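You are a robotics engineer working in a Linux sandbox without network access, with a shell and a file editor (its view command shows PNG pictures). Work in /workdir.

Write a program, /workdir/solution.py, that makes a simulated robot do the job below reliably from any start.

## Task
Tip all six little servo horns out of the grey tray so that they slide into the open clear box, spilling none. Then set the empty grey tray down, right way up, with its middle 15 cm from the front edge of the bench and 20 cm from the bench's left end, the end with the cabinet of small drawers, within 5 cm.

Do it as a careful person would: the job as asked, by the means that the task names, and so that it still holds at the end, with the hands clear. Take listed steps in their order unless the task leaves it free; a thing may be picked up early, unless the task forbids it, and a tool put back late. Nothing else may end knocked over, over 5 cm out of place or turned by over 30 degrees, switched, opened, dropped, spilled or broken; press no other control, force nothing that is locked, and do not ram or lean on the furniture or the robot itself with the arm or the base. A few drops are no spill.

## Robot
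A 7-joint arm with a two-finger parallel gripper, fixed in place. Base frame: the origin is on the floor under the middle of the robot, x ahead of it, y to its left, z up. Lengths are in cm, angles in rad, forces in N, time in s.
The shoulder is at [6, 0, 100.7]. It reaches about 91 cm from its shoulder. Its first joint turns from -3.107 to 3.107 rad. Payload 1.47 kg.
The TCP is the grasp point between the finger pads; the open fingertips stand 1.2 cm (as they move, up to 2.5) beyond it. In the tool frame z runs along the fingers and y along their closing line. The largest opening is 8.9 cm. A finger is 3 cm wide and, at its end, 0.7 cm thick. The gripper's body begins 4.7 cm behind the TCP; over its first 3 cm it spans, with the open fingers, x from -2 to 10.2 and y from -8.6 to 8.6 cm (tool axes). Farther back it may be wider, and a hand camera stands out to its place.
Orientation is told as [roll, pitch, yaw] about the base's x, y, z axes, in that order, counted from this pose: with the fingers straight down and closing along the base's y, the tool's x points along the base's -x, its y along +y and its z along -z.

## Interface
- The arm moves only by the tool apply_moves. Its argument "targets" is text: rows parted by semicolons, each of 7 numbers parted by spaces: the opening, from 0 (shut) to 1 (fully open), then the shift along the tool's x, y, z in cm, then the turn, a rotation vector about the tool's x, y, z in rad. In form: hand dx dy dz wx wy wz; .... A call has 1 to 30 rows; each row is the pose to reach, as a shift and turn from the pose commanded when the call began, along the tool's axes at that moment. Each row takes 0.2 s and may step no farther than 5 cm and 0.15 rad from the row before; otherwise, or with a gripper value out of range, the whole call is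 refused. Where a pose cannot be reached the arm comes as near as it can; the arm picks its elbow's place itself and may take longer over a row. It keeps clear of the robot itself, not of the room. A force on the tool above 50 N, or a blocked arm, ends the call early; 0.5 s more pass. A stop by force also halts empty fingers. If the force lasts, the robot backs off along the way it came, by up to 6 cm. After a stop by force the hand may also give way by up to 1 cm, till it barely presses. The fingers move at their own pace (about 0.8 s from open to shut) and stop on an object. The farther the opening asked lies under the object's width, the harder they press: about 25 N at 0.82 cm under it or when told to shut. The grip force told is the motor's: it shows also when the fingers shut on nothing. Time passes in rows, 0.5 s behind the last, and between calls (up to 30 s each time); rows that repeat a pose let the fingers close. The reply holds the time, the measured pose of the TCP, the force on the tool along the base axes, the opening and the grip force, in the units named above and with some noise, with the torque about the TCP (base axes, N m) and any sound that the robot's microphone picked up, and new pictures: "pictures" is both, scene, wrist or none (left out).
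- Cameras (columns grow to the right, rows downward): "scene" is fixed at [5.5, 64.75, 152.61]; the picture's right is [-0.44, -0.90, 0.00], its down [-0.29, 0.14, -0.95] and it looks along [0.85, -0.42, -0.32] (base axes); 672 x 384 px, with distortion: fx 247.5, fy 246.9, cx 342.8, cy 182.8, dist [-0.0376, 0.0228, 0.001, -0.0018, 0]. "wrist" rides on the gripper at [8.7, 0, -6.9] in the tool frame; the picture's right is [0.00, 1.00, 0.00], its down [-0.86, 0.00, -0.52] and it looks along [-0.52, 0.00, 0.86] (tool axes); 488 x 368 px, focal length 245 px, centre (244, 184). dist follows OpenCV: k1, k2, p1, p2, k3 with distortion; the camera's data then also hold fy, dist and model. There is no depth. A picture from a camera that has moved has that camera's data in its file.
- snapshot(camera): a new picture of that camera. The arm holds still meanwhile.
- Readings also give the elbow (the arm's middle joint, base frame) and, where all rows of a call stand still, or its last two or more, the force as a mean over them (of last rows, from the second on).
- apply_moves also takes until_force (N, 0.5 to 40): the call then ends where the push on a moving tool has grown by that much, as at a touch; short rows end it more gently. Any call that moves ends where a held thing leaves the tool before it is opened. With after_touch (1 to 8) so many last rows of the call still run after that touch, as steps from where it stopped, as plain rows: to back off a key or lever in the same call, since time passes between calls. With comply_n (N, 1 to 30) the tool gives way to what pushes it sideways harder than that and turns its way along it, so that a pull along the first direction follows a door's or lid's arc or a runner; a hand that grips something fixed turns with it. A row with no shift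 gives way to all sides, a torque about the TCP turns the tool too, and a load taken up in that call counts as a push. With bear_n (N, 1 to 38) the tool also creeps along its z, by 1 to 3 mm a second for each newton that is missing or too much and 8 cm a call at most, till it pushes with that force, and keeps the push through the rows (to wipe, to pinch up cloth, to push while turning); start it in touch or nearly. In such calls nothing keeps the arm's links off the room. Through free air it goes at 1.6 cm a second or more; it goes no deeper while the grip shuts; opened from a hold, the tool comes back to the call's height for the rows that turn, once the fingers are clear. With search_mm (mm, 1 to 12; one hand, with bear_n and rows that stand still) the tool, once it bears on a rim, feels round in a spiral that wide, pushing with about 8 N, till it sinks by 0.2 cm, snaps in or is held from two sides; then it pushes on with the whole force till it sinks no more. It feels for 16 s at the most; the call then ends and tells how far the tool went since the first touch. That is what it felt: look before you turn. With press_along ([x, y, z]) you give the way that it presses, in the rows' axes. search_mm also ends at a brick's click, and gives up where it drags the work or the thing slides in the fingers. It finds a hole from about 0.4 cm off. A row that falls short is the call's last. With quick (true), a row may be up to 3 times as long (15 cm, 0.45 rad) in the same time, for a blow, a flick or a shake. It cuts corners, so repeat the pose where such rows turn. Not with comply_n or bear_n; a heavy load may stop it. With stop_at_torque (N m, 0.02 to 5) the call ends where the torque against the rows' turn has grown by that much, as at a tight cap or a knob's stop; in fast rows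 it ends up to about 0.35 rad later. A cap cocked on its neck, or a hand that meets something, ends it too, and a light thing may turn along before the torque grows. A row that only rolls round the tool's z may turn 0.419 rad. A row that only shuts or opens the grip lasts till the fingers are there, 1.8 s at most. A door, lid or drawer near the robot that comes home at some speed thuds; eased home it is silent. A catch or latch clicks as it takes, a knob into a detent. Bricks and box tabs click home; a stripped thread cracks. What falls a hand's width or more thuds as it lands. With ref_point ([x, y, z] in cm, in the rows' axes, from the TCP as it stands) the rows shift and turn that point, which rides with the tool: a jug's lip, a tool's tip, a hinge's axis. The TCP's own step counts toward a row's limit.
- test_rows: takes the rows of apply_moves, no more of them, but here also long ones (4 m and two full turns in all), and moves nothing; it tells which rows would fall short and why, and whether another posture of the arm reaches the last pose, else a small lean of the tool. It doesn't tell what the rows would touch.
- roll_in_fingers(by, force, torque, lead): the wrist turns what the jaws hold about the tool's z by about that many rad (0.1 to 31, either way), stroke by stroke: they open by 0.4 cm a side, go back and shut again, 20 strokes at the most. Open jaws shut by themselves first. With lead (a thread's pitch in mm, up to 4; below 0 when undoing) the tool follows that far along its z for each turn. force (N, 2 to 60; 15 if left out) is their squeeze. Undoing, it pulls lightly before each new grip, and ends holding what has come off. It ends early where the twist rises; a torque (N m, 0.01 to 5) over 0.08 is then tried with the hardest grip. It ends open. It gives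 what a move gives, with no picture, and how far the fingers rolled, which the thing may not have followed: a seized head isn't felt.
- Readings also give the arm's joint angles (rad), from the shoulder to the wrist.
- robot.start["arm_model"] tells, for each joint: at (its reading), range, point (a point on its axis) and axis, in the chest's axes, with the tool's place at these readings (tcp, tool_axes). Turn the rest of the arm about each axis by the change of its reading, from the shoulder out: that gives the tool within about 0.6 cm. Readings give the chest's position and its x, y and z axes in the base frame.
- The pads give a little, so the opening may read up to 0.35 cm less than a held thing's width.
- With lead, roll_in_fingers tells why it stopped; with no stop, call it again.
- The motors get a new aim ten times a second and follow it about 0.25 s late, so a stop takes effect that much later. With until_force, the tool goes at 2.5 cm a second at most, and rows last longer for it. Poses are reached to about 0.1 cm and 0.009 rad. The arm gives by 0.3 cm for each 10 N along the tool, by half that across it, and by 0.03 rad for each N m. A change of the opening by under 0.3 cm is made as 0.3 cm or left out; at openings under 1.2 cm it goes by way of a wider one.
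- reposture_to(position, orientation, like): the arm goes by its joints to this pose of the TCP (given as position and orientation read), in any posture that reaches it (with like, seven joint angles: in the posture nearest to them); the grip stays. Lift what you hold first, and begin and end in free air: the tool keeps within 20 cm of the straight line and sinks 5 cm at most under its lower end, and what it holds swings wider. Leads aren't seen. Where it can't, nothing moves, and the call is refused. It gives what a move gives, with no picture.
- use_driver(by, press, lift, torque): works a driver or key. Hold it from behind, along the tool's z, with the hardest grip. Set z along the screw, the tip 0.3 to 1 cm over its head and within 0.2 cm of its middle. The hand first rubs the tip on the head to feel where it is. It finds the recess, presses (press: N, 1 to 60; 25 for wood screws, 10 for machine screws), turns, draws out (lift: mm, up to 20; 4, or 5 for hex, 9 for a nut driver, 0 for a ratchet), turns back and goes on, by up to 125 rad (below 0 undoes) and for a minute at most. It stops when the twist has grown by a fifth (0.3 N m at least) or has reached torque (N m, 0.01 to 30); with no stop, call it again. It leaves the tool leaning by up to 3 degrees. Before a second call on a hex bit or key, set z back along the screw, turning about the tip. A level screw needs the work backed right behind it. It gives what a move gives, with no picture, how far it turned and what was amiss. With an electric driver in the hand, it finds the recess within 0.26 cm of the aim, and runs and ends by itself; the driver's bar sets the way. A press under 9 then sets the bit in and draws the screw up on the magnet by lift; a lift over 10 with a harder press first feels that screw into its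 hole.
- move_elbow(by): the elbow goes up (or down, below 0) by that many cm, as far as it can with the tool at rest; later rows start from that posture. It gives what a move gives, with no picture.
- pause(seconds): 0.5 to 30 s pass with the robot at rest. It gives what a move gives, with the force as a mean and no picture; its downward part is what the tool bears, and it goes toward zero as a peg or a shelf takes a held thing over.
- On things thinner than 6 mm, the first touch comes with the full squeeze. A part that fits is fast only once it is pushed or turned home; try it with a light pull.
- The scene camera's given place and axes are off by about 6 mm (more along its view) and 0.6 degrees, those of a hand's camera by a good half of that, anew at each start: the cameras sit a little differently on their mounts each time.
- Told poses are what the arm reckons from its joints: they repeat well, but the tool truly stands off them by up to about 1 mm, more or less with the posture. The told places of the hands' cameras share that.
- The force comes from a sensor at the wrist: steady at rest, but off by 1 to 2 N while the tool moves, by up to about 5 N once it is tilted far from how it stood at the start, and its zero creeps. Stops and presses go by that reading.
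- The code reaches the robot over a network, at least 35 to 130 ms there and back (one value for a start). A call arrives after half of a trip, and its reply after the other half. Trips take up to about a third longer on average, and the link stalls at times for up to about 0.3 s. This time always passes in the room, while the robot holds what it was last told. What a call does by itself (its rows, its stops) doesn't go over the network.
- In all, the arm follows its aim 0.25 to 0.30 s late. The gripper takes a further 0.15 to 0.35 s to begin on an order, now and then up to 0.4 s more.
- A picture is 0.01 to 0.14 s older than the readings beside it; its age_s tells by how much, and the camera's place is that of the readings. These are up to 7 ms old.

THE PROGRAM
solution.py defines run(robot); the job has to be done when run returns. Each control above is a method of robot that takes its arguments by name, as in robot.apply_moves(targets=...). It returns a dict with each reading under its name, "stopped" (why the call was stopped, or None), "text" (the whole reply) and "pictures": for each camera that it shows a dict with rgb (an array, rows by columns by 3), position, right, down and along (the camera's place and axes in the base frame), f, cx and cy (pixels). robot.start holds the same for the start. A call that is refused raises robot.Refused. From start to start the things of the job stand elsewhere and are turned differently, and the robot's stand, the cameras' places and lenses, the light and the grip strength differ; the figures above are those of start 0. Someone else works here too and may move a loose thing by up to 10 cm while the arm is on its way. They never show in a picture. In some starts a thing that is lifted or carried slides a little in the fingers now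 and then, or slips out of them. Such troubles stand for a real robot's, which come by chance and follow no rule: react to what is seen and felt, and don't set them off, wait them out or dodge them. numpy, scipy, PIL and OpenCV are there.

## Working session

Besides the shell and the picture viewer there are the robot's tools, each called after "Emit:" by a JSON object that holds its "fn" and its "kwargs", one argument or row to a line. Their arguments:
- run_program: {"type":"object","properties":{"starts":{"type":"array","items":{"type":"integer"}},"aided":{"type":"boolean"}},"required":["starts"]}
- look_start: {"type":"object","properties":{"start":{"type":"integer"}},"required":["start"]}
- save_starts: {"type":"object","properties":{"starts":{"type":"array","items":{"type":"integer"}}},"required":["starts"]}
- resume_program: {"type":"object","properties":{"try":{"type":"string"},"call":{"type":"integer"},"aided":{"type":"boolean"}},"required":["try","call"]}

Start 0 reads:
time_s: 0.0
position: [39.05, 2.81, 124.12]
orientation: [0.0, 0.0, 0.0]
force: [0.0, 0.0, 0.0]
moment: [0.0, 0.0, 0.0]
width: 8.88
grip_force: 0.0
joint angles: [-1.639, -0.806, 0.75, 1.485, 0.653, 2.196, 2.496]
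elbow: [10.79, 18.19, 123.8]
chest position: [0.0, -0.01, 100.71]
chest axes: [[1.0, -0.0002, 0.0], [0.0002, 1.0, 0.0], [0.0, 0.0, 1.0]]
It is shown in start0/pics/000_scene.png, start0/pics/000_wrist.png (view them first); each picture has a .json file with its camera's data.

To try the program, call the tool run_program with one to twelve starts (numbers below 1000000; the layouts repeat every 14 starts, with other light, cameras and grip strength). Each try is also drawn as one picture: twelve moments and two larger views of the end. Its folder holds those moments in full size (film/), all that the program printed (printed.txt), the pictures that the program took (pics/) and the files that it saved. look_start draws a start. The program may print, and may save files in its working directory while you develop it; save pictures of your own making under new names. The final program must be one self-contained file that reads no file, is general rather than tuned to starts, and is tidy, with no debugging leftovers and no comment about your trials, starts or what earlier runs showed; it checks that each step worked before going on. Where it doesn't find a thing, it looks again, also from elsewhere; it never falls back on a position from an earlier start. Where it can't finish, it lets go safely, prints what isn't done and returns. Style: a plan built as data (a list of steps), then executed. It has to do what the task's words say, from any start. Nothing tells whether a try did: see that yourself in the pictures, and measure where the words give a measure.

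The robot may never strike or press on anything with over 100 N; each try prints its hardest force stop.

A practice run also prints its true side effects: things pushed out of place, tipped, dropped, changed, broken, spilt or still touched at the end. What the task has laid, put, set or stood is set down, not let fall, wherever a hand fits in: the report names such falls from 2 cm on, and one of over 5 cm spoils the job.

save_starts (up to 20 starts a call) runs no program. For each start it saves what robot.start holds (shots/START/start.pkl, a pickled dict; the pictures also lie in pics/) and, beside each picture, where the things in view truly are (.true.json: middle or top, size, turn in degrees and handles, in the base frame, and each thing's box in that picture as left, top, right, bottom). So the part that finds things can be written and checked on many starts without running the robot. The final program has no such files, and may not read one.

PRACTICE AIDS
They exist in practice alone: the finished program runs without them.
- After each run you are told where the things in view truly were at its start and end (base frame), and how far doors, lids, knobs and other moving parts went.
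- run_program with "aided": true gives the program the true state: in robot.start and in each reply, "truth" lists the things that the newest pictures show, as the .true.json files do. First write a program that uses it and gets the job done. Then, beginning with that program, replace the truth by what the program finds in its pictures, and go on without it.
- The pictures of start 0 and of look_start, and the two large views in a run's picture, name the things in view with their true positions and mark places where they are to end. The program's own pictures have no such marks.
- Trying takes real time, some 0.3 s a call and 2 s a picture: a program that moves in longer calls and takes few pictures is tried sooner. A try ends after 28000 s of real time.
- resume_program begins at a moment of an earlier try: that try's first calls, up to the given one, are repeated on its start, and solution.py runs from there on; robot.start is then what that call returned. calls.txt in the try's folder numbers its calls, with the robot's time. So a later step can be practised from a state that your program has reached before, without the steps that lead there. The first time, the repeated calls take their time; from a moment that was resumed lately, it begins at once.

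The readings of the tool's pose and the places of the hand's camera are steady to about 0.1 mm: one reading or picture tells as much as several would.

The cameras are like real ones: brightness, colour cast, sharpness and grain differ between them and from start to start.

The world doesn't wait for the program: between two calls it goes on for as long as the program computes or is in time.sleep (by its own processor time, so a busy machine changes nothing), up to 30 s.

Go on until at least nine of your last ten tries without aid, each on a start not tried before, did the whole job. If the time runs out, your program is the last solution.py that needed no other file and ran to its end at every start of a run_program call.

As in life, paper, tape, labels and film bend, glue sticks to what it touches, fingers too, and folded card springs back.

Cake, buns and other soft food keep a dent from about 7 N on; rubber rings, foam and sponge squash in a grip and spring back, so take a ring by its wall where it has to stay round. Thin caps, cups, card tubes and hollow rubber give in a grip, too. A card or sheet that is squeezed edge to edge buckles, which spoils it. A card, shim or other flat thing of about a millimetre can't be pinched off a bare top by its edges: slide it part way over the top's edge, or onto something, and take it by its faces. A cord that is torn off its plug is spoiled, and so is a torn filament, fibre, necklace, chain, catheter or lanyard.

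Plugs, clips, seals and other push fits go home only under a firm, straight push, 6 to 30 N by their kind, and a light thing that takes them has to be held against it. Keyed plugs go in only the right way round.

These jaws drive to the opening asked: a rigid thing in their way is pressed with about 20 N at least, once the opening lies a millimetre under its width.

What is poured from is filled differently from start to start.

```bash
cd /workdir; ls -laR . | head -50; cat start0/pics/*.json; nproc; free -g; python3 -c "import cv2, scipy, numpy; print(cv2.__version__, scipy.__version__, numpy.__version__)"
```

```text
.:
total 16
drwxr-xr-x  4 agent agent 4096 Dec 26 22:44 .
drwxr-xr-x 22 root  root  4096 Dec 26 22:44 ..
drwxr-xr-x  2 agent agent 4096 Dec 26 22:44 pics
drwxr-xr-x  3 agent agent 4096 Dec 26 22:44 start0

./pics:
total 8
drwxr-xr-x 2 agent agent 4096 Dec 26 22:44 .
drwxr-xr-x 4 agent agent 4096 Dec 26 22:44 ..

./start0:
total 12
drwxr-xr-x 3 agent agent 4096 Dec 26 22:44 .
drwxr-xr-x 4 agent agent 4096 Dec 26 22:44 ..
drwxr-xr-x 2 agent agent 4096 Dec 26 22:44 pics

./start0/pics:
total 604
drwxr-xr-x 2 agent agent   4096 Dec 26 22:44 .
drwxr-xr-x 3 agent agent   4096 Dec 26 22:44 ..
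-rw-r--r-- 1 agent agent    271 Jan  1  1970 000_scene.json
-rw-r--r-- 1 agent agent 313180 Jan  1  1970 000_scene.png
-rw-r--r-- 1 agent agent    192 Jan  1  1970 000_wrist.json
-rw-r--r-- 1 agent agent 284247 Jan  1  1970 000_wrist.png
{"position": [5.5, 64.75, 152.61], "right": [-0.439, -0.8985, 0.0], "down": [-0.2852, 0.1394, -0.9483], "along": [0.852, -0.4163, -0.3175], "f": 247.5, "cx": 342.8, "cy": 182.8, "fy": 246.9, "dist": [-0.0376, 0.0228, 0.001, -0.0018, 0], "model": "radial", "age_s": 0.054}{"position": [30.35, 2.8, 131.03], "right": [0.0011, 1.0, -0.001], "down": [0.8556, -0.0004, 0.5176], "along": [0.5176, -0.0013, -0.8556], "f": 245.1, "cx": 244.0, "cy": 184.0, "age_s": 0.037}2
               total        used        free      shared  buff/cache   available
Mem:               3           0           3           0           0           3
Swap:              0           0           0
4.12.0 1.16.1 2.3.5
```

View /workdir/start0/pics/000_scene.png

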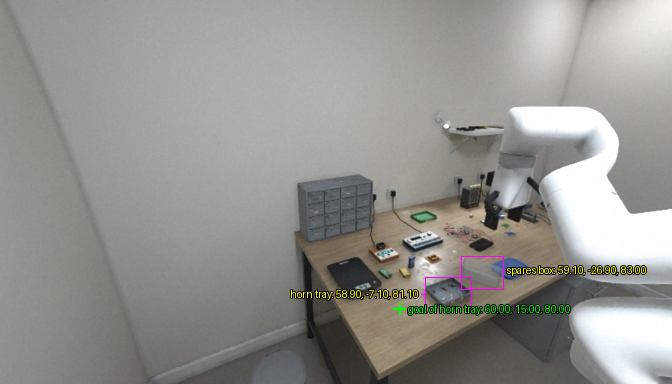

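View /workdir/start0/pics/000_wrist.png

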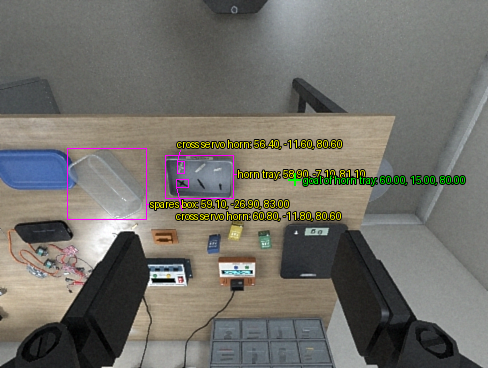

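Emit:
{"fn": "save_starts", "kwargs": {
  "starts": [0,1,2,3,4,5,6,7,8,9,10,11,12,13]
}}

```text
shots/0: start.pkl, pics/000_scene.true.json, pics/000_wrist.true.json
shots/1: start.pkl, pics/000_scene.true.json, pics/000_wrist.true.json
shots/2: start.pkl, pics/000_scene.true.json, pics/000_wrist.true.json
shots/3: start.pkl, pics/000_scene.true.json, pics/000_wrist.true.json
shots/4: start.pkl, pics/000_scene.true.json, pics/000_wrist.true.json
shots/5: start.pkl, pics/000_scene.true.json, pics/000_wrist.true.json
shots/6: start.pkl, pics/000_scene.true.json, pics/000_wrist.true.json
shots/7: start.pkl, pics/000_scene.true.json, pics/000_wrist.true.json
shots/8: start.pkl, pics/000_scene.true.json, pics/000_wrist.true.json
shots/9: start.pkl, pics/000_scene.true.json, pics/000_wrist.true.json
shots/10: start.pkl, pics/000_scene.true.json, pics/000_wrist.true.json
shots/11: start.pkl, pics/000_scene.true.json, pics/000_wrist.true.json
shots/12: start.pkl, pics/000_scene.true.json, pics/000_wrist.true.json
shots/13: start.pkl, pics/000_scene.true.json, pics/000_wrist.true.json
```

```bash
cd /workdir; ls -R shots/0; cat shots/0/pics/000_wrist.true.json; echo; cat shots/0/pics/000_scene.true.json; python3 -c "
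import pickle
s=pickle.load(open('shots/0/start.pkl','rb'))
for k,v in s.items():
    if k=='pictures':
        for c,p in v.items():
            print(c,{a:(b if a!='rgb' else b.shape) for a,b in p.items()})
    else: print(k,v)
"
```

```text
shots/0:
pics
start.pkl

shots/0/pics:
000_scene.json
000_scene.png
000_scene.true.json
000_wrist.json
000_wrist.png
000_wrist.true.json
{"time_s": 0.0, "things": [{"name": "horn tray", "centre": [58.9, -7.1, 81.1], "size": [15.0, 10.0, 2.2], "yaw": -93.0, "tilt": 0, "foot_top_z": [80.0, 82.2], "box": [165, 155, 233, 198]}, {"name": "spares box", "centre": [59.1, -26.9, 83.0], "size": [16.2, 9.0, 6.1], "yaw": -152.0, "tilt": 0, "foot_top_z": [80.0, 86.1], "box": [67, 148, 146, 219]}, {"name": "cross servo horn", "centre": [56.4, -11.6, 80.6], "size": [3.2, 1.7, 0.4], "yaw": -23.0, "tilt": 180, "foot_top_z": [80.4, 80.8], "box": [177, 161, 184, 173]}, {"name": "cross servo horn", "centre": [60.8, -11.8, 80.6], "size": [3.2, 1.7, 0.4], "yaw": 52.0, "tilt": 180, "foot_top_z": [80.4, 80.8], "box": [176, 179, 188, 187]}, {"name": "workbench front strip", "top": [57.5, -55.0, 80.0], "size": [172.0, 23.0], "yaw": -90.0}]}
{"time_s": 0.0, "things": [{"name": "horn tray", "centre": [58.9, -7.1, 81.1], "size": [15.0, 10.0, 2.2], "yaw": -93.0, "tilt": 0, "foot_top_z": [80.0, 82.2], "box": [425, 277, 471, 307]}, {"name": "spares box", "centre": [59.1, -26.9, 83.0], "size": [16.2, 9.0, 6.1], "yaw": -152.0, "tilt": 0, "foot_top_z": [80.0, 86.1], "box": [461, 256, 503, 289]}, {"name": "cross servo horn", "centre": [56.4, -11.6, 80.6], "size": [3.2, 1.7, 0.4], "yaw": -23.0, "tilt": 180, "foot_top_z": [80.4, 80.8]}, {"name": "cross servo horn", "centre": [60.8, -11.8, 80.6], "size": [3.2, 1.7, 0.4], "yaw": 52.0, "tilt": 180, "foot_top_z": [80.4, 80.8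]}, {"name": "workbench front strip", "top": [57.5, -55.0, 80.0], "size": [172.0, 23.0], "yaw": -90.0}]}stopped None
text time_s: 0.0
position: [39.05, 2.81, 124.12]
orientation: [0.0, 0.0, 0.0]
force: [0.0, 0.0, 0.0]
moment: [0.0, 0.0, 0.0]
width: 8.88
grip_force: 0.0
joint angles: [-1.639, -0.806, 0.75, 1.485, 0.653, 2.196, 2.496]
elbow: [10.79, 18.19, 123.8]
chest position: [0.0, -0.01, 100.71]
chest axes: [[1.0, -0.0002, 0.0], [0.0002, 1.0, 0.0], [0.0, 0.0, 1.0]]
time_s 0.0
position [39.05, 2.81, 124.12]
orientation [0.0, 0.0, 0.0]
force [0.0, 0.0, 0.0]
moment [0.0, 0.0, 0.0]
width 8.88
grip_force 0.0
joint angles [-1.639, -0.806, 0.75, 1.485, 0.653, 2.196, 2.496]
elbow [10.79, 18.19, 123.8]
chest position [0.0, -0.01, 100.71]
chest axes [[1.0, -0.0002, 0.0], [0.0002, 1.0, 0.0], [0.0, 0.0, 1.0]]
scene {'position': array([  5.5 ,  64.75, 152.61]), 'right': array([-0.439 , -0.8985,  0.    ]), 'down': array([-0.2852,  0.1394, -0.9483]), 'along': array([ 0.852 , -0.4163, -0.3175]), 'f': 247.5, 'cx': 342.8, 'cy': 182.8, 'fy': 246.9, 'dist': array([-0.0376,  0.0228,  0.001 , -0.0018,  0.    ]), 'model': 'radial', 'age_s': 0.054, 'rgb': (384, 672, 3)}
wrist {'position': array([ 30.35,   2.8 , 131.03]), 'right': array([ 0.0011,  1.    , -0.001 ]), 'down': array([ 8.556e-01, -4.000e-04,  5.176e-01]), 'along': array([ 0.5176, -0.0013, -0.8556]), 'f': 245.1, 'cx': 244.0, 'cy': 184.0, 'age_s': 0.037, 'rgb': (368, 488, 3)}
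arm_model {'at': [-1.63939, -0.80617, 0.75032, 1.48528, 0.6524, 2.19528, 2.49617], 'range': [[-3.05433, 3.05433], [-2.02458, 2.05949], [-3.05433, 3.05433], [-0.05236, 3.15905], [-3.05433, 3.05433], [-1.65806, 3.10669], [-3.05433, 3.05433]], 'point': [[6.0, 0.0, 0.0], [6.0, 0.0, 0.0], [7.45, 21.09, 20.29], [10.84, 18.19, 23.06], [32.97, 7.39, 48.09], [32.97, 7.39, 48.09], [39.04, 2.81, 38.4]], 'axis': [[0.0, 0.0, 1.0], [0.9976, -0.0686, 0.0], [0.0495, 0.7199, 0.6923], [0.7622, 0.4208, -0.492], [0.6474, -0.4884, 0.5851], [0.6021, 0.7984, 0.0004], [0.0006, 0.0, -1.0]], 'slides': [False, False, False, False, False, False, False], 'tcp': [39.05, 2.81, 23.42], 'tool_axes': [[-1.0, 0.0007, -0.0006], [0.0007, 1.0, 0.0], [0.0006, 0.0, -1.0]]}
```

```bash
cd /workdir; cat > tools_m.py <<'E'
import pickle, json, sys, numpy as np, cv2
def load(i): return pickle.load(open(f'shots/{i}/start.pkl','rb'))
def truth(i,c='wrist'): return json.load(open(f'shots/{i}/pics/000_{c}.true.json'))['things']
E
python3 -c "
from tools_m import *
for i in range(14):
    s=load(i); print(i,s['position'],s['orientation'],s['joint angles'],s['chest position'], s['pictures']['scene']['position'], s['pictures']['wrist']['f'],s['pictures']['wrist'].get('dist'))
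    seen=set()
    for t in truth(i)+truth(i,'scene'):
        k=(t['name'],str(t.get('centre')))
        if k in seen: continue
        seen.add(k)
        print('    ',{a:b for a,b in t.items() if a!='box'})
ims=[load(i)['pictures']['wrist']['rgb'] for i in range(14)]+[np.zeros((368,488,3),np.uint8)]*2
cv2.imwrite('w0.png',np.vstack([np.hstack(ims[r*3:r*3+3]) for r in range(3)])[...,::-1])
cv2.imwrite('w1.png',np.vstack([np.hstack(ims[r*3:r*3+3]) for r in range(3,5)])[...,::-1])
ims=[load(i)['pictures']['scene']['rgb'] for i in range(14)]+[np.zeros((384,672,3),np.uint8)]*2
cv2.imwrite('s0.png',np.vstack([np.hstack(ims[r*3:r*3+3]) for r in range(5)])[...,::-1])
"
```

```text
0 [39.05, 2.81, 124.12] [0.0, 0.0, 0.0] [-1.639, -0.806, 0.75, 1.485, 0.653, 2.196, 2.496] [0.0, -0.01, 100.71] [  5.5   64.75 152.61] 245.1 None
     {'name': 'horn tray', 'centre': [58.9, -7.1, 81.1], 'size': [15.0, 10.0, 2.2], 'yaw': -93.0, 'tilt': 0, 'foot_top_z': [80.0, 82.2]}
     {'name': 'spares box', 'centre': [59.1, -26.9, 83.0], 'size': [16.2, 9.0, 6.1], 'yaw': -152.0, 'tilt': 0, 'foot_top_z': [80.0, 86.1]}
     {'name': 'cross servo horn', 'centre': [56.4, -11.6, 80.6], 'size': [3.2, 1.7, 0.4], 'yaw': -23.0, 'tilt': 180, 'foot_top_z': [80.4, 80.8]}
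     {'name': 'cross servo horn', 'centre': [60.8, -11.8, 80.6], 'size': [3.2, 1.7, 0.4], 'yaw': 52.0, 'tilt': 180, 'foot_top_z': [80.4, 80.8]}
     {'name': 'workbench front strip', 'top': [57.5, -55.0, 80.0], 'size': [172.0, 23.0], 'yaw': -90.0}
1 [30.27, 10.48, 120.87] [0.0, 0.001, -0.002] [1.117, -0.656, -0.367, 1.841, -0.234, 1.915, -2.398] [-0.0, -0.0, 100.7] [  5.06  49.49 136.52] 245.1 None
     {'name': 'horn tray', 'centre': [65.0, -2.0, 81.1], 'size': [15.0, 10.0, 2.2], 'yaw': 0.0, 'tilt': 0, 'foot_top_z': [80.0, 82.2]}
     {'name': 'spares box', 'centre': [57.3, -14.6, 83.0], 'size': [16.2, 9.0, 6.1], 'yaw': -173.0, 'tilt': 0, 'foot_top_z': [80.0, 86.1]}
     {'name': 'workbench front strip', 'top': [62.5, -60.0, 80.0], 'size': [172.0, 23.0], 'yaw': -90.0}
2 [37.93, -18.65, 116.29] [0.0, 0.0, 0.0] [-0.646, -0.316, 0.091, 1.794, 0.028, 1.66, 2.585] [0.01, -0.01, 100.69] [ 22.41  49.74 136.48] 245.1 None
     {'name': 'horn tray', 'centre': [67.1, 2.2, 81.1], 'size': [15.0, 10.0, 2.2], 'yaw': 2.0, 'tilt': 0, 'foot_top_z': [80.0, 82.2]}
     {'name': 'spares box', 'centre': [70.6, -15.3, 83.0], 'size': [16.2, 9.0, 6.1], 'yaw': 119.0, 'tilt': 0, 'foot_top_z': [80.0, 86.1]}
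     {'name': 'cross servo horn', 'centre': [71.8, 0.1, 80.6], 'size': [3.2, 1.7, 0.4], 'yaw': 72.0, 'tilt': 180, 'foot_top_z': [80.4, 80.8]}
     {'name': 'double servo horn', 'centre': [67.0, 4.4, 80.6], 'size': [3.2, 0.8, 0.4], 'yaw': 122.0, 'tilt': 180, 'foot_top_z': [80.4, 80.8]}
     {'name': 'cross servo horn', 'centre': [71.6, 4.5, 80.6], 'size': [3.2, 1.7, 0.4], 'yaw': 147.0, 'tilt': 180, 'foot_top_z': [80.4, 80.8]}
     {'name': 'workbench front strip', 'top': [67.5, -55.0, 80.0], 'size': [172.0, 23.0], 'yaw': -90.0}
3 [36.49, -28.43, 120.27] [0.0, 0.004, -0.002] [-0.372, -0.108, -0.339, 1.466, -0.038, 1.78, 2.426] [-0.01, -0.0, 100.71] [  5.38 -64.82 152.39] 245.1 None
     {'name': 'horn tray', 'centre': [56.9, -2.0, 81.1], 'size': [15.0, 10.0, 2.2], 'yaw': -54.0, 'tilt': 0, 'foot_top_z': [80.0, 82.2]}
     {'name': 'spares box', 'centre': [62.0, -19.9, 83.0], 'size': [16.2, 9.0, 6.1], 'yaw': -161.0, 'tilt': 0, 'foot_top_z': [80.0, 86.1]}
     {'name': 'double servo horn', 'centre': [55.1, -3.3, 80.6], 'size': [3.2, 0.8, 0.4], 'yaw': -9.0, 'tilt': 180, 'foot_top_z': [80.4, 80.8]}
     {'name': 'cross servo horn', 'centre': [57.8, -7.0, 80.6], 'size': [3.2, 1.7, 0.4], 'yaw': 16.0, 'tilt': 180, 'foot_top_z': [80.4, 80.8]}
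     {'name': 'cross servo horn', 'centre': [61.4, -4.4, 80.6], 'size': [3.2, 1.7, 0.4], 'yaw': 91.0, 'tilt': 180, 'foot_top_z': [80.4, 80.8]}
     {'name': 'workbench front strip', 'top': [57.5, -55.0, 80.0], 'size': [172.0, 23.0], 'yaw': -90.0}
4 [46.31, 20.83, 115.43] [0.0, 0.0, 0.0] [0.483, -0.038, -0.007, 1.546, 0.0, 1.634, -2.663] [-0.0, 0.01, 100.7] [  5.52  64.78 136.64] 245.1 None
     {'name': 'horn tray', 'centre': [63.4, -9.1, 81.1], 'size': [15.0, 10.0, 2.2], 'yaw': -68.0, 'tilt': 0, 'foot_top_z': [80.0, 82.2]}
     {'name': 'spares box', 'centre': [67.9, -29.1, 83.0], 'size': [16.2, 9.0, 6.1], 'yaw': 73.0, 'tilt': 0, 'foot_top_z': [80.0, 86.1]}
     {'name': 'double servo horn', 'centre': [61.4, -9.9, 80.6], 'size': [3.2, 0.8, 0.4], 'yaw': -23.0, 'tilt': 180, 'foot_top_z': [80.4, 80.8]}
     {'name': 'cross servo horn', 'centre': [63.1, -14.2, 80.6], 'size': [3.2, 1.7, 0.4], 'yaw': 2.0, 'tilt': 180, 'foot_top_z': [80.4, 80.8]}
     {'name': 'double servo horn', 'centre': [65.4, -8.3, 80.6], 'size': [3.2, 0.8, 0.4], 'yaw': 52.0, 'tilt': 180, 'foot_top_z': [80.4, 80.8]}
     {'name': 'cross servo horn', 'centre': [67.2, -12.5, 80.6], 'size': [3.2, 1.7, 0.4], 'yaw': 77.0, 'tilt': 180, 'foot_top_z': [80.4, 80.8]}
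     {'name': 'workbench front strip', 'top': [62.5, -60.0, 80.0], 'size': [172.0, 23.0], 'yaw': -90.0}
5 [39.63, 23.94, 121.67] [-0.002, 0.002, -0.002] [0.602, -0.094, 0.016, 1.414, 0.002, 1.824, -2.524] [-0.01, 0.01, 100.69] [  5.01  64.6  152.37] 245.1 None
     {'name': 'horn tray', 'centre': [65.0, -11.7, 81.1], 'size': [15.0, 10.0, 2.2], 'yaw': 21.0, 'tilt': 0, 'foot_top_z': [80.0, 82.2]}
     {'name': 'spares box', 'centre': [65.0, -25.0, 83.0], 'size': [16.2, 9.0, 6.1], 'yaw': 0.0, 'tilt': 0, 'foot_top_z': [80.0, 86.1]}
     {'name': 'cross servo horn', 'centre': [70.1, -12.1, 80.6], 'size': [3.2, 1.7, 0.4], 'yaw': 91.0, 'tilt': 180, 'foot_top_z': [80.4, 80.8]}
     {'name': 'workbench front strip', 'top': [62.5, -60.0, 80.0], 'size': [172.0, 23.0], 'yaw': -90.0}
6 [26.94, -29.79, 120.3] [0.0, 0.0, 0.0] [-0.942, -0.281, -0.012, 1.644, -0.003, 1.78, 2.187] [0.01, -0.0, 100.7] [  5.35  64.64 136.49] 245.1 None
     {'name': 'horn tray', 'centre': [56.5, -0.8, 81.1], 'size': [15.0, 10.0, 2.2], 'yaw': -115.0, 'tilt': 0, 'foot_top_z': [80.0, 82.2]}
     {'name': 'spares box', 'centre': [56.2, -22.8, 83.0], 'size': [16.2, 9.0, 6.1], 'yaw': 120.0, 'tilt': 0, 'foot_top_z': [80.0, 86.1]}
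     {'name': 'double servo horn', 'centre': [54.5, 0.1, 80.6], 'size': [3.2, 0.8, 0.4], 'yaw': -70.0, 'tilt': 180, 'foot_top_z': [80.4, 80.8]}
     {'name': 'cross servo horn', 'centre': [52.6, -4.0, 80.6], 'size': [3.2, 1.7, 0.4], 'yaw': -45.0, 'tilt': 180, 'foot_top_z': [80.4, 80.8]}
     {'name': 'cross servo horn', 'centre': [56.5, -5.9, 80.6], 'size': [3.2, 1.7, 0.4], 'yaw': 30.0, 'tilt': 180, 'foot_top_z': [80.4, 80.8]}
     {'name': 'workbench front strip', 'top': [57.5, -55.0, 80.0], 'size': [172.0, 23.0], 'yaw': -90.0}
7 [33.77, 22.79, 115.97] [-0.002, -0.002, 0.0] [0.82, -0.354, -0.099, 1.838, -0.037, 1.655, -2.417] [0.01, -0.01, 100.7] [  5.21 -49.59 136.43] 245.1 None
     {'name': 'horn tray', 'centre': [62.5, -1.9, 81.1], 'size': [15.0, 10.0, 2.2], 'yaw': -61.0, 'tilt': 0, 'foot_top_z': [80.0, 82.2]}
     {'name': 'spares box', 'centre': [53.9, -22.5, 83.0], 'size': [16.2, 9.0, 6.1], 'yaw': -124.0, 'tilt': 0, 'foot_top_z': [80.0, 86.1]}
     {'name': 'cross servo horn', 'centre': [62.8, -7.0, 80.6], 'size': [3.2, 1.7, 0.4], 'yaw': 9.0, 'tilt': 180, 'foot_top_z': [80.4, 80.8]}
     {'name': 'workbench front strip', 'top': [57.5, -55.0, 80.0], 'size': [172.0, 23.0], 'yaw': -90.0}
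8 [39.15, -0.31, 116.3] [0.0, 0.0, 0.0] [-1.368, -0.792, 0.742, 1.852, 0.531, 1.887, 2.524] [-0.0, -0.01, 100.71] [ 22.4   49.67 136.52] 245.1 None
     {'name': 'horn tray', 'centre': [71.4, -1.3, 81.1], 'size': [15.0, 10.0, 2.2], 'yaw': -5.0, 'tilt': 0, 'foot_top_z': [80.0, 82.2]}
     {'name': 'spares box', 'centre': [58.6, -21.9, 83.0], 'size': [16.2, 9.0, 6.1], 'yaw': -90.0, 'tilt': 0, 'foot_top_z': [80.0, 86.1]}
     {'name': 'cross servo horn', 'centre': [75.8, -3.9, 80.6], 'size': [3.2, 1.7, 0.4], 'yaw': 65.0, 'tilt': 180, 'foot_top_z': [80.4, 80.8]}
     {'name': 'workbench front strip', 'top': [67.5, -55.0, 80.0], 'size': [172.0, 23.0], 'yaw': -90.0}
9 [30.91, -25.39, 117.65] [0.0, 0.0, 0.0] [-0.541, -0.351, -0.188, 1.778, -0.065, 1.709, 2.416] [-0.0, -0.0, 100.7] [ 22.46  49.83 152.48] 245.1 None
     {'name': 'horn tray', 'centre': [65.4, 10.3, 81.1], 'size': [15.0, 10.0, 2.2], 'yaw': 6.0, 'tilt': 0, 'foot_top_z': [80.0, 82.2]}
     {'name': 'spares box', 'centre': [63.9, -12.3, 83.0], 'size': [16.2, 9.0, 6.1], 'yaw': -81.0, 'tilt': 0, 'foot_top_z': [80.0, 86.1]}
     {'name': 'double servo horn', 'centre': [65.2, 12.5, 80.6], 'size': [3.2, 0.8, 0.4], 'yaw': 126.0, 'tilt': 180, 'foot_top_z': [80.4, 80.8]}
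     {'name': 'cross servo horn', 'centre': [69.7, 13.0, 80.6], 'size': [3.2, 1.7, 0.4], 'yaw': 151.0, 'tilt': 180, 'foot_top_z': [80.4, 80.8]}
     {'name': 'workbench front strip', 'top': [62.5, -50.0, 80.0], 'size': [172.0, 23.0], 'yaw': -90.0}
10 [32.31, -20.51, 118.78] [-0.002, 0.0, 0.0] [-0.62, -0.401, -0.03, 1.792, -0.012, 1.749, 2.492] [0.02, -0.0, 100.71] [  5.07  49.53 136.46] 245.1 None
     {'name': 'horn tray', 'centre': [66.6, 4.0, 81.1], 'size': [15.0, 10.0, 2.2], 'yaw': -108.0, 'tilt': 0, 'foot_top_z': [80.0, 82.2]}
     {'name': 'spares box', 'centre': [67.0, -14.7, 83.0], 'size': [16.2, 9.0, 6.1], 'yaw': 85.0, 'tilt': 0, 'foot_top_z': [80.0, 86.1]}
     {'name': 'cross servo horn', 'centre': [63.1, 0.3, 80.6], 'size': [3.2, 1.7, 0.4], 'yaw': -38.0, 'tilt': 180, 'foot_top_z': [80.4, 80.8]}
     {'name': 'double servo horn', 'centre': [68.7, 3.3, 80.6], 'size': [3.2, 0.8, 0.4], 'yaw': 12.0, 'tilt': 180, 'foot_top_z': [80.4, 80.8]}
     {'name': 'cross servo horn', 'centre': [67.3, -1.1, 80.6], 'size': [3.2, 1.7, 0.4], 'yaw': 37.0, 'tilt': 180, 'foot_top_z': [80.4, 80.8]}
     {'name': 'workbench front strip', 'top': [62.5, -50.0, 80.0], 'size': [172.0, 23.0], 'yaw': -90.0}
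11 [39.12, 1.57, 118.69] [0.002, 0.002, -0.002] [-1.532, -0.88, 0.75, 1.737, 0.628, 2.04, 2.463] [0.01, 0.01, 100.69] [ 22.24 -64.58 136.47] 245.1 None
     {'name': 'horn tray', 'centre': [67.6, -10.6, 81.1], 'size': [15.0, 10.0, 2.2], 'yaw': -171.0, 'tilt': 0, 'foot_top_z': [80.0, 82.2]}
     {'name': 'spares box', 'centre': [60.6, -34.4, 83.0], 'size': [16.2, 9.0, 6.1], 'yaw': -9.0, 'tilt': 0, 'foot_top_z': [80.0, 86.1]}
     {'name': 'cross servo horn', 'centre': [62.7, -9.2, 80.6], 'size': [3.2, 1.7, 0.4], 'yaw': -101.0, 'tilt': 180, 'foot_top_z': [80.4, 80.8]}
     {'name': 'cross servo horn', 'centre': [63.4, -13.5, 80.6], 'size': [3.2, 1.7, 0.4], 'yaw': -26.0, 'tilt': 180, 'foot_top_z': [80.4, 80.8]}
     {'name': 'workbench front strip', 'top': [62.5, -60.0, 80.0], 'size': [172.0, 23.0], 'yaw': -90.0}
12 [37.77, 16.88, 122.13] [0.0, -0.002, 0.0] [1.293, -0.342, -0.579, 1.567, -0.194, 1.859, -2.454] [0.01, -0.01, 100.7] [  5.55  64.98 152.59] 245.1 None
     {'name': 'horn tray', 'centre': [54.5, 16.2, 81.1], 'size': [15.0, 10.0, 2.2], 'yaw': -99.0, 'tilt': 0, 'foot_top_z': [80.0, 82.2]}
     {'name': 'spares box', 'centre': [61.8, -3.5, 83.0], 'size': [16.2, 9.0, 6.1], 'yaw': 97.0, 'tilt': 0, 'foot_top_z': [80.0, 86.1]}
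     {'name': 'double servo horn', 'centre': [52.3, 16.5, 80.6], 'size': [3.2, 0.8, 0.4], 'yaw': -54.0, 'tilt': 180, 'foot_top_z': [80.4, 80.8]}
     {'name': 'cross servo horn', 'centre': [51.6, 12.0, 80.6], 'size': [3.2, 1.7, 0.4], 'yaw': -29.0, 'tilt': 180, 'foot_top_z': [80.4, 80.8]}
     {'name': 'double servo horn', 'centre': [56.7, 15.9, 80.6], 'size': [3.2, 0.8, 0.4], 'yaw': 21.0, 'tilt': 180, 'foot_top_z': [80.4, 80.8]}
     {'name': 'cross servo horn', 'centre': [56.0, 11.3, 80.6], 'size': [3.2, 1.7, 0.4], 'yaw': 46.0, 'tilt': 180, 'foot_top_z': [80.4, 80.8]}
     {'name': 'workbench front strip', 'top': [62.5, -50.0, 80.0], 'size': [172.0, 23.0], 'yaw': -90.0}
13 [30.25, -23.75, 124.56] [-0.002, 0.0, -0.002] [-0.374, -0.302, -0.284, 1.508, -0.091, 1.923, 2.466] [-0.01, 0.02, 100.69] [ 22.5   64.78 136.59] 245.1 None
     {'name': 'horn tray', 'centre': [66.8, 1.2, 81.1], 'size': [15.0, 10.0, 2.2], 'yaw': -50.0, 'tilt': 0, 'foot_top_z': [80.0, 82.2]}
     {'name': 'spares box', 'centre': [67.3, -23.6, 83.0], 'size': [16.2, 9.0, 6.1], 'yaw': 14.0, 'tilt': 0, 'foot_top_z': [80.0, 86.1]}
     {'name': 'workbench front strip', 'top': [62.5, -55.0, 80.0], 'size': [172.0, 23.0], 'yaw': -90.0}
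```

View /workdir/w0.png

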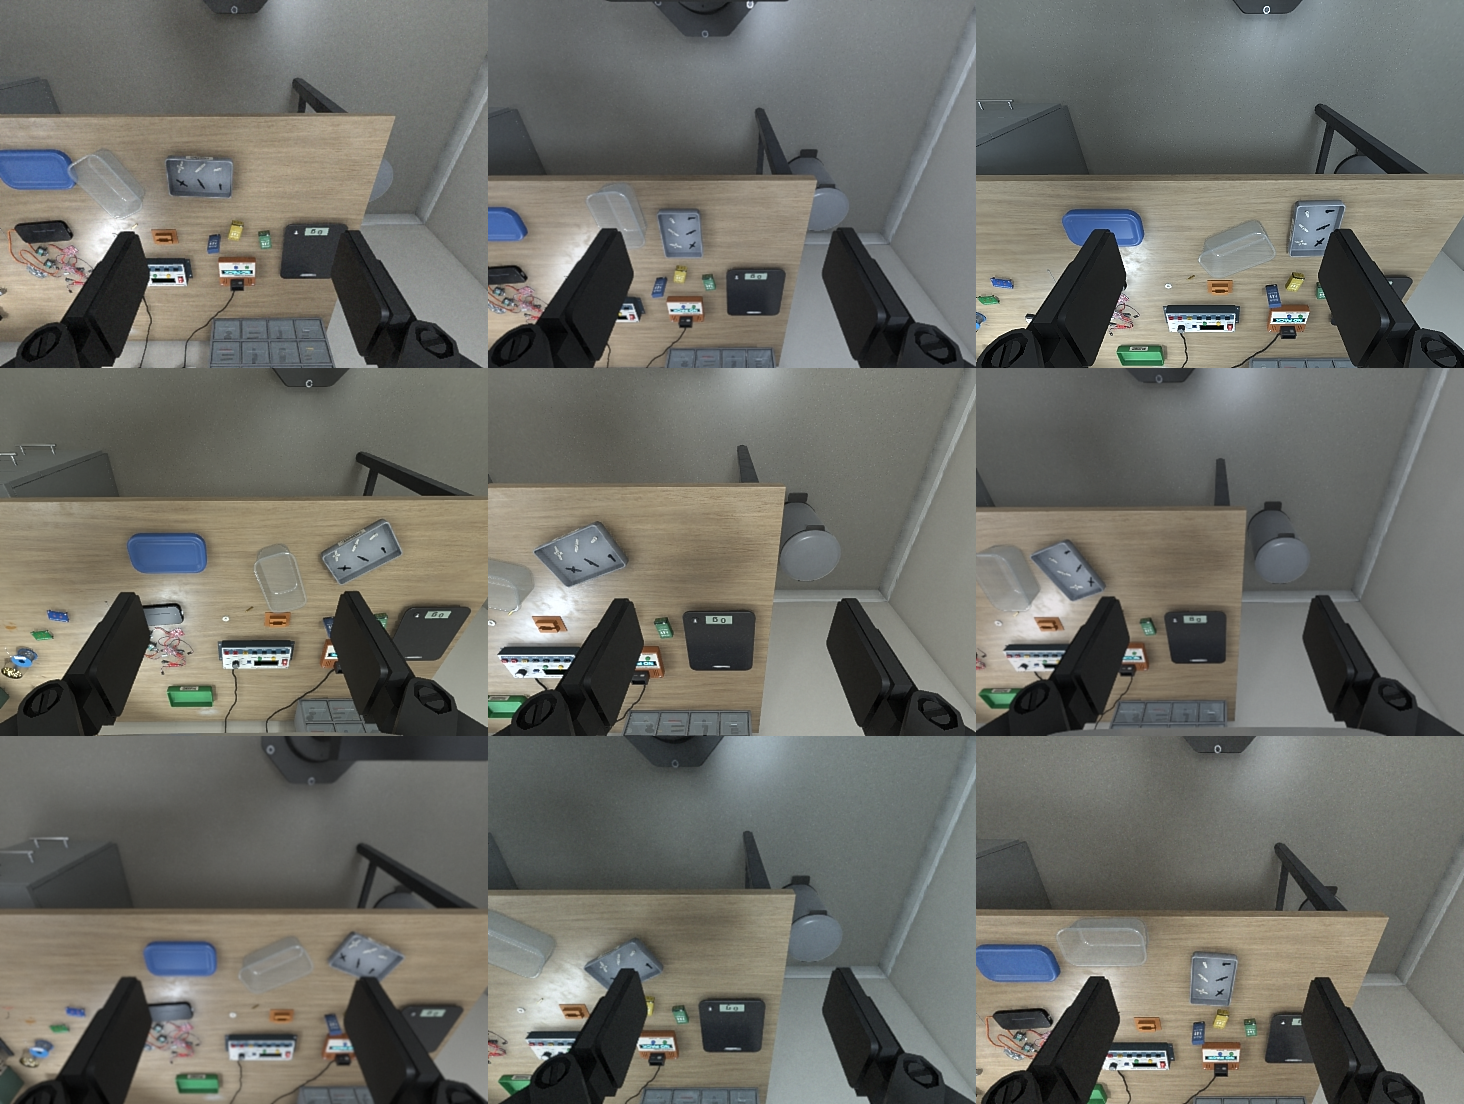

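View /workdir/w1.png

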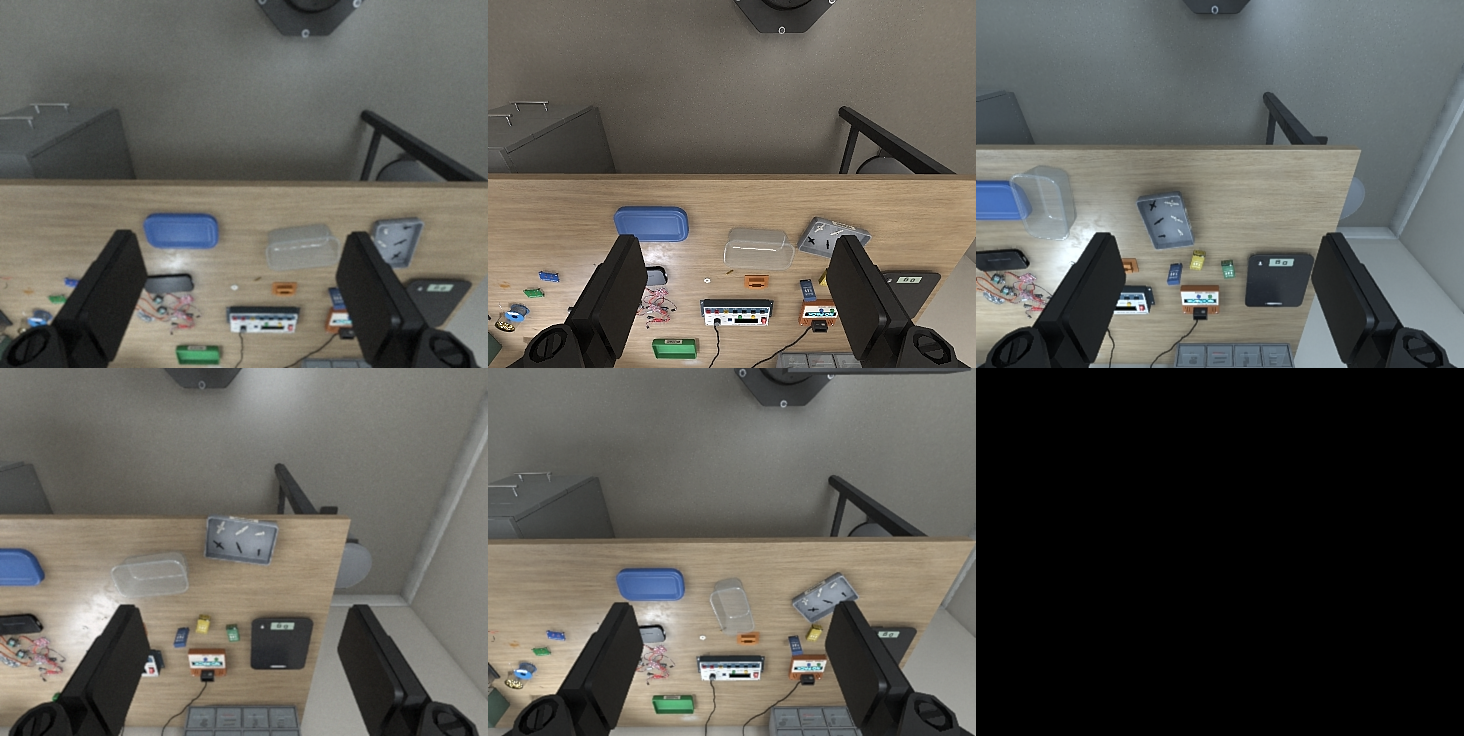

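View /workdir/s0.png

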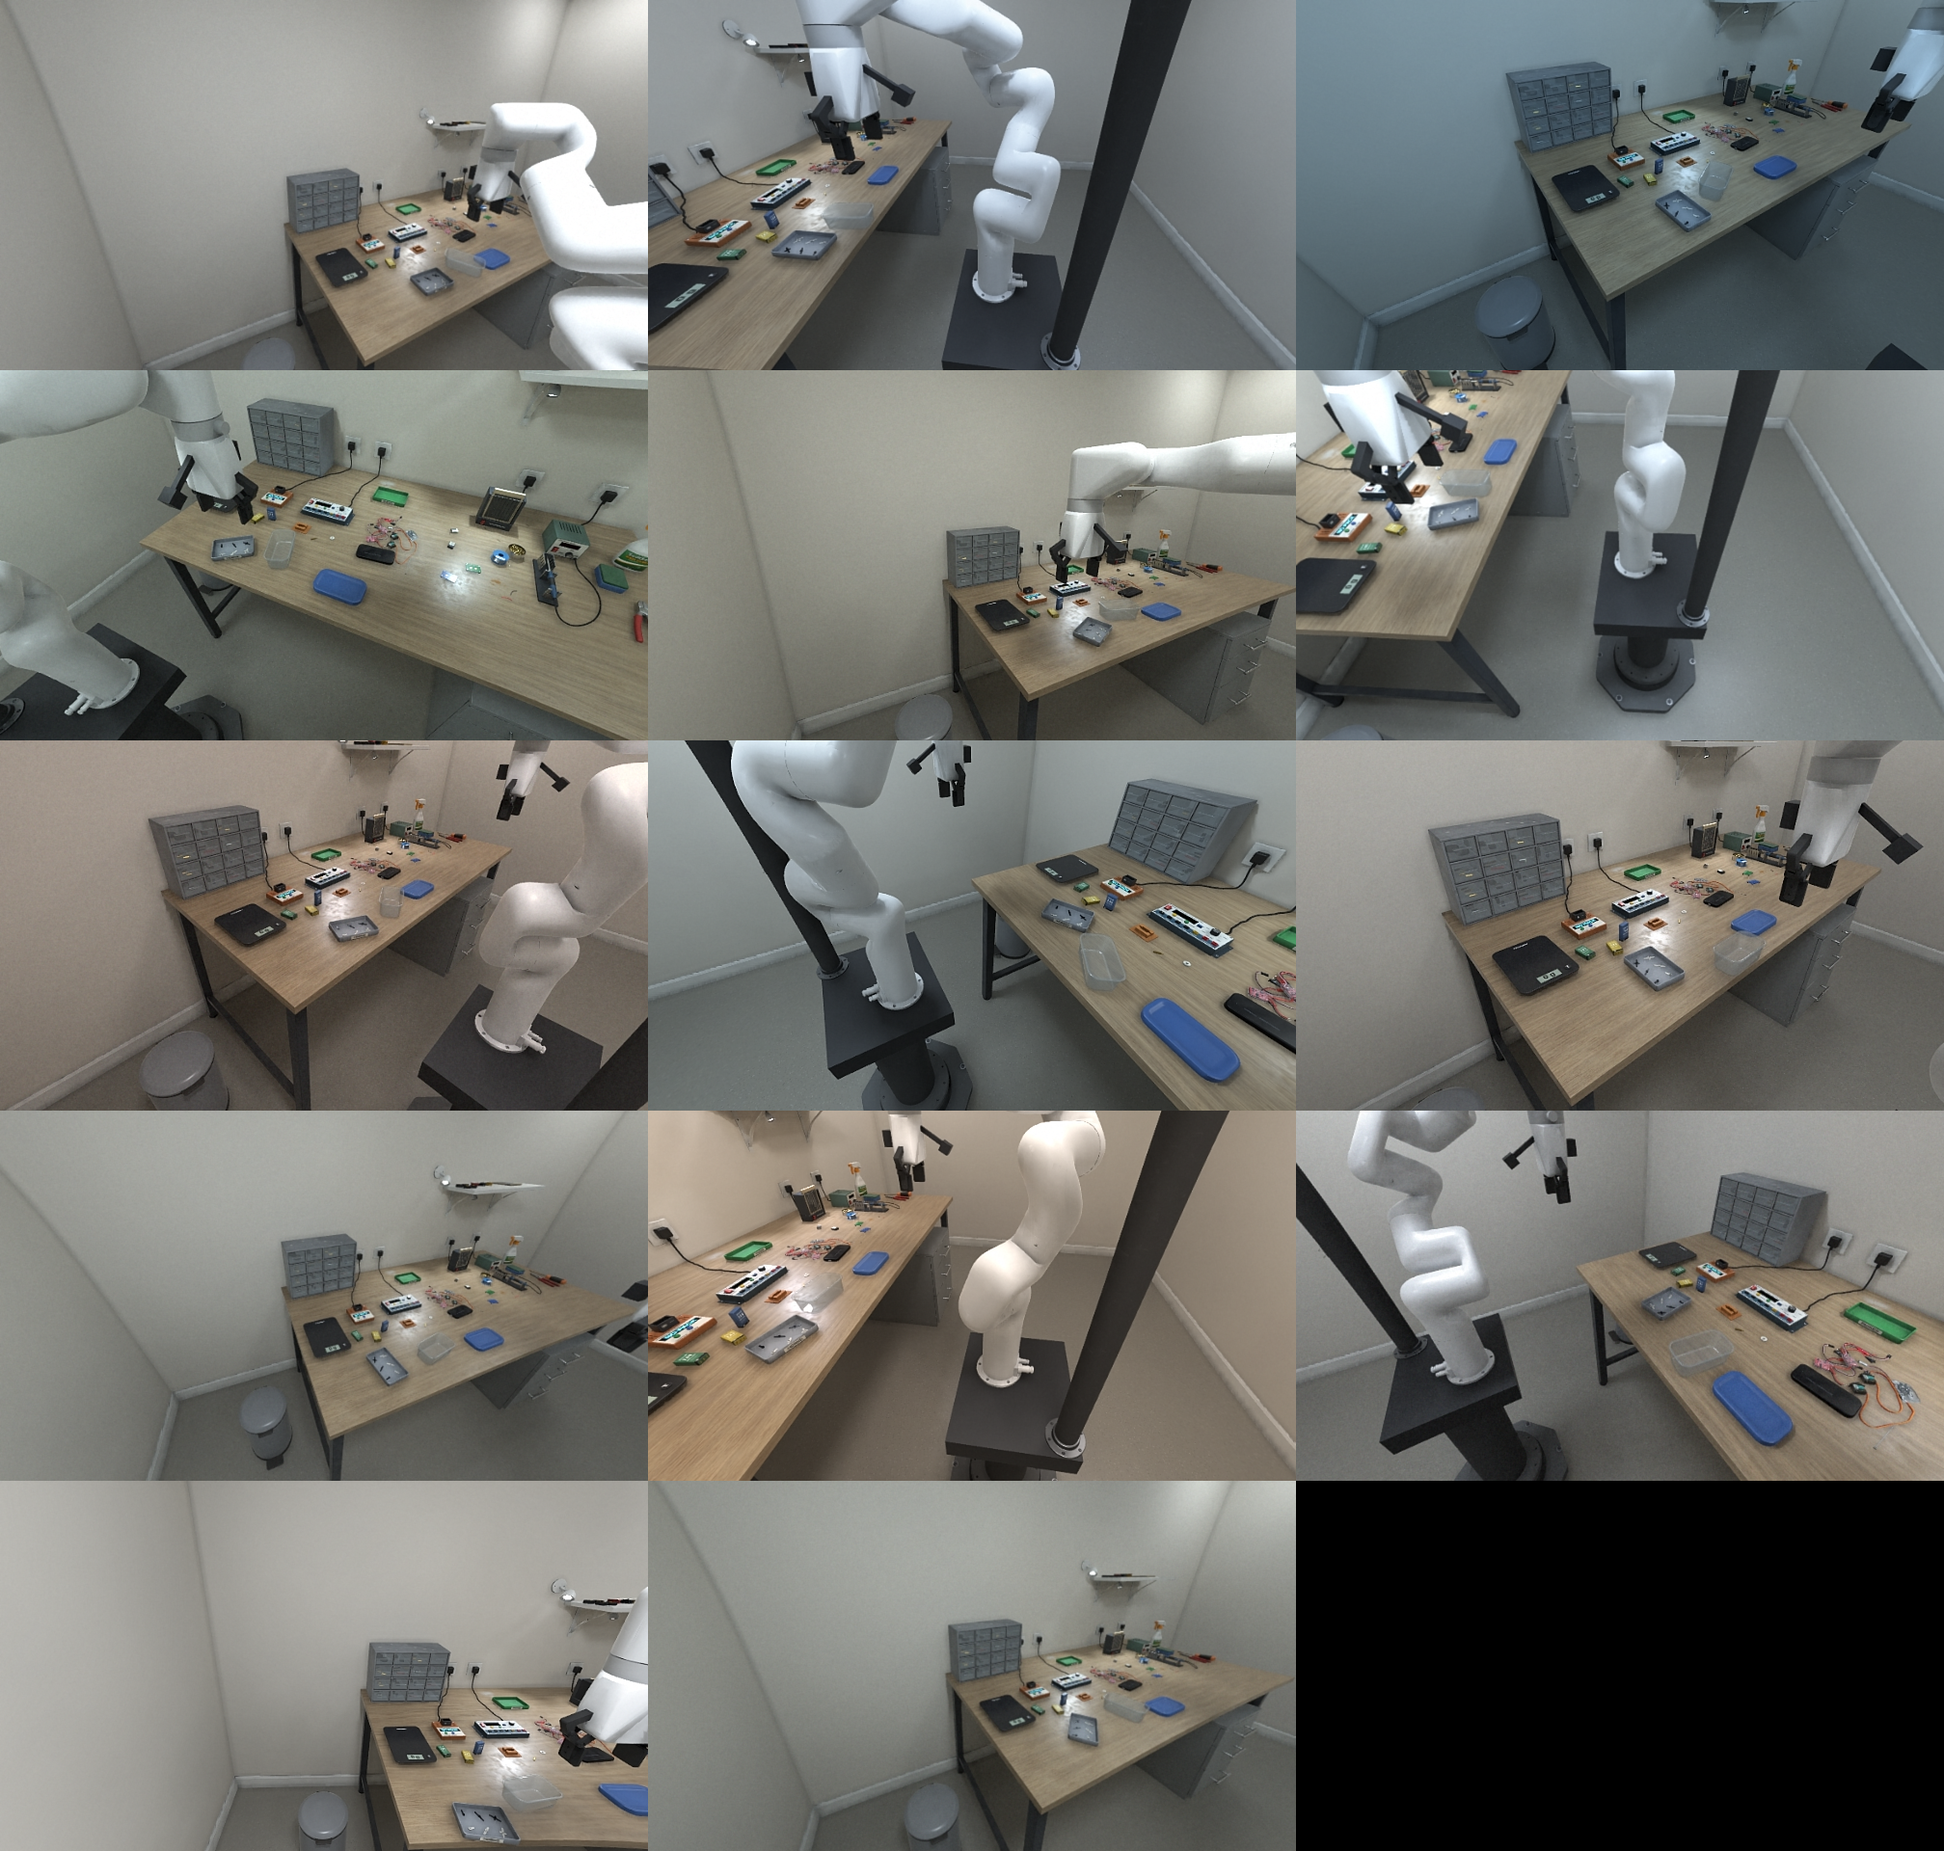

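```bash
cd /workdir; cat > solution.py <<'E'
import numpy as np, pickle
from scipy.spatial.transform import Rotation as Rot
R0=np.diag([-1.,1,-1])
def pose(r): return np.array(r['position']), Rot.from_euler('xyz',r['orientation']).as_matrix()@R0
def Rz(a): return Rot.from_euler('z',a).as_matrix()
def Ry(a): return Rot.from_euler('y',a).as_matrix()
class A:
    def __init__(s,robot): s.robot=robot; s.r=robot.start; s.hand=1
    def go(s,p,R,pics='none',hand=None,step=4.5,turn=0.14):
        if hand is not None: s.hand=hand
        while True:
            p0,Ra=pose(s.r)
            d=Ra.T@(p-p0); w=Rot.from_matrix(Ra.T@R).as_rotvec()
            n=int(max(1,np.ceil(np.linalg.norm(d)/step),np.ceil(np.linalg.norm(w)/turn)))
            rows=[[s.hand,*(d*k/n),*(w*k/n)] for k in range(1,min(n,30)+1)]
            s.r=s.robot.apply_moves(targets='; '.join(' '.join('%.4f'%v for v in r) for r in rows),pictures=pics if n<=30 else 'none')
            if n<=30: break
        print(s.r['text'])
        return s.r
def run(robot):
    a=A(robot)
    T={t['name']:t for t in robot.start['truth']}
    tray=np.array(T['horn tray']['centre']); box=np.array(T['spares box']['centre'])
    print([m for m in dir(robot) if not m.startswith('_')])
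    print(robot.test_rows(targets='1 0 0 10 0 0 0; 1 -30 0 10 0 0 0; 1 -60 0 10 0 0 0; 1 -30 0 10 0 -1 0'))
    out=[]
    def look(target,dist,R):
        al=R@np.array([-0.52,0,0.86]); c=target-al*dist
        p=c-R@np.array([8.7,0,-6.9])
        r=a.go(p,R,'wrist'); out.append(r)
    down=Ry(0.545)@R0
    look(tray,30,Ry(0.3)@R0)
    look(tray+[2,0,0],20,down)
    look(tray+[2,0,0],20,R0)
    a.go(pose(a.r)[0]+[0,0,8],R0)
    look(box+[2,0,0],23,R0)
    look(box+[2,0,0],23,down)
    look(box+[2,0,0],33,Ry(0.3)@R0)
    a.go(*pose(a.r),hand=0,pics='both'); out.append(a.r)
    a.go(*pose(a.r),hand=0.25,pics='both'); out.append(a.r)
    pickle.dump(out,open('out.pkl','wb'))
E
```

```text
(no output)
```

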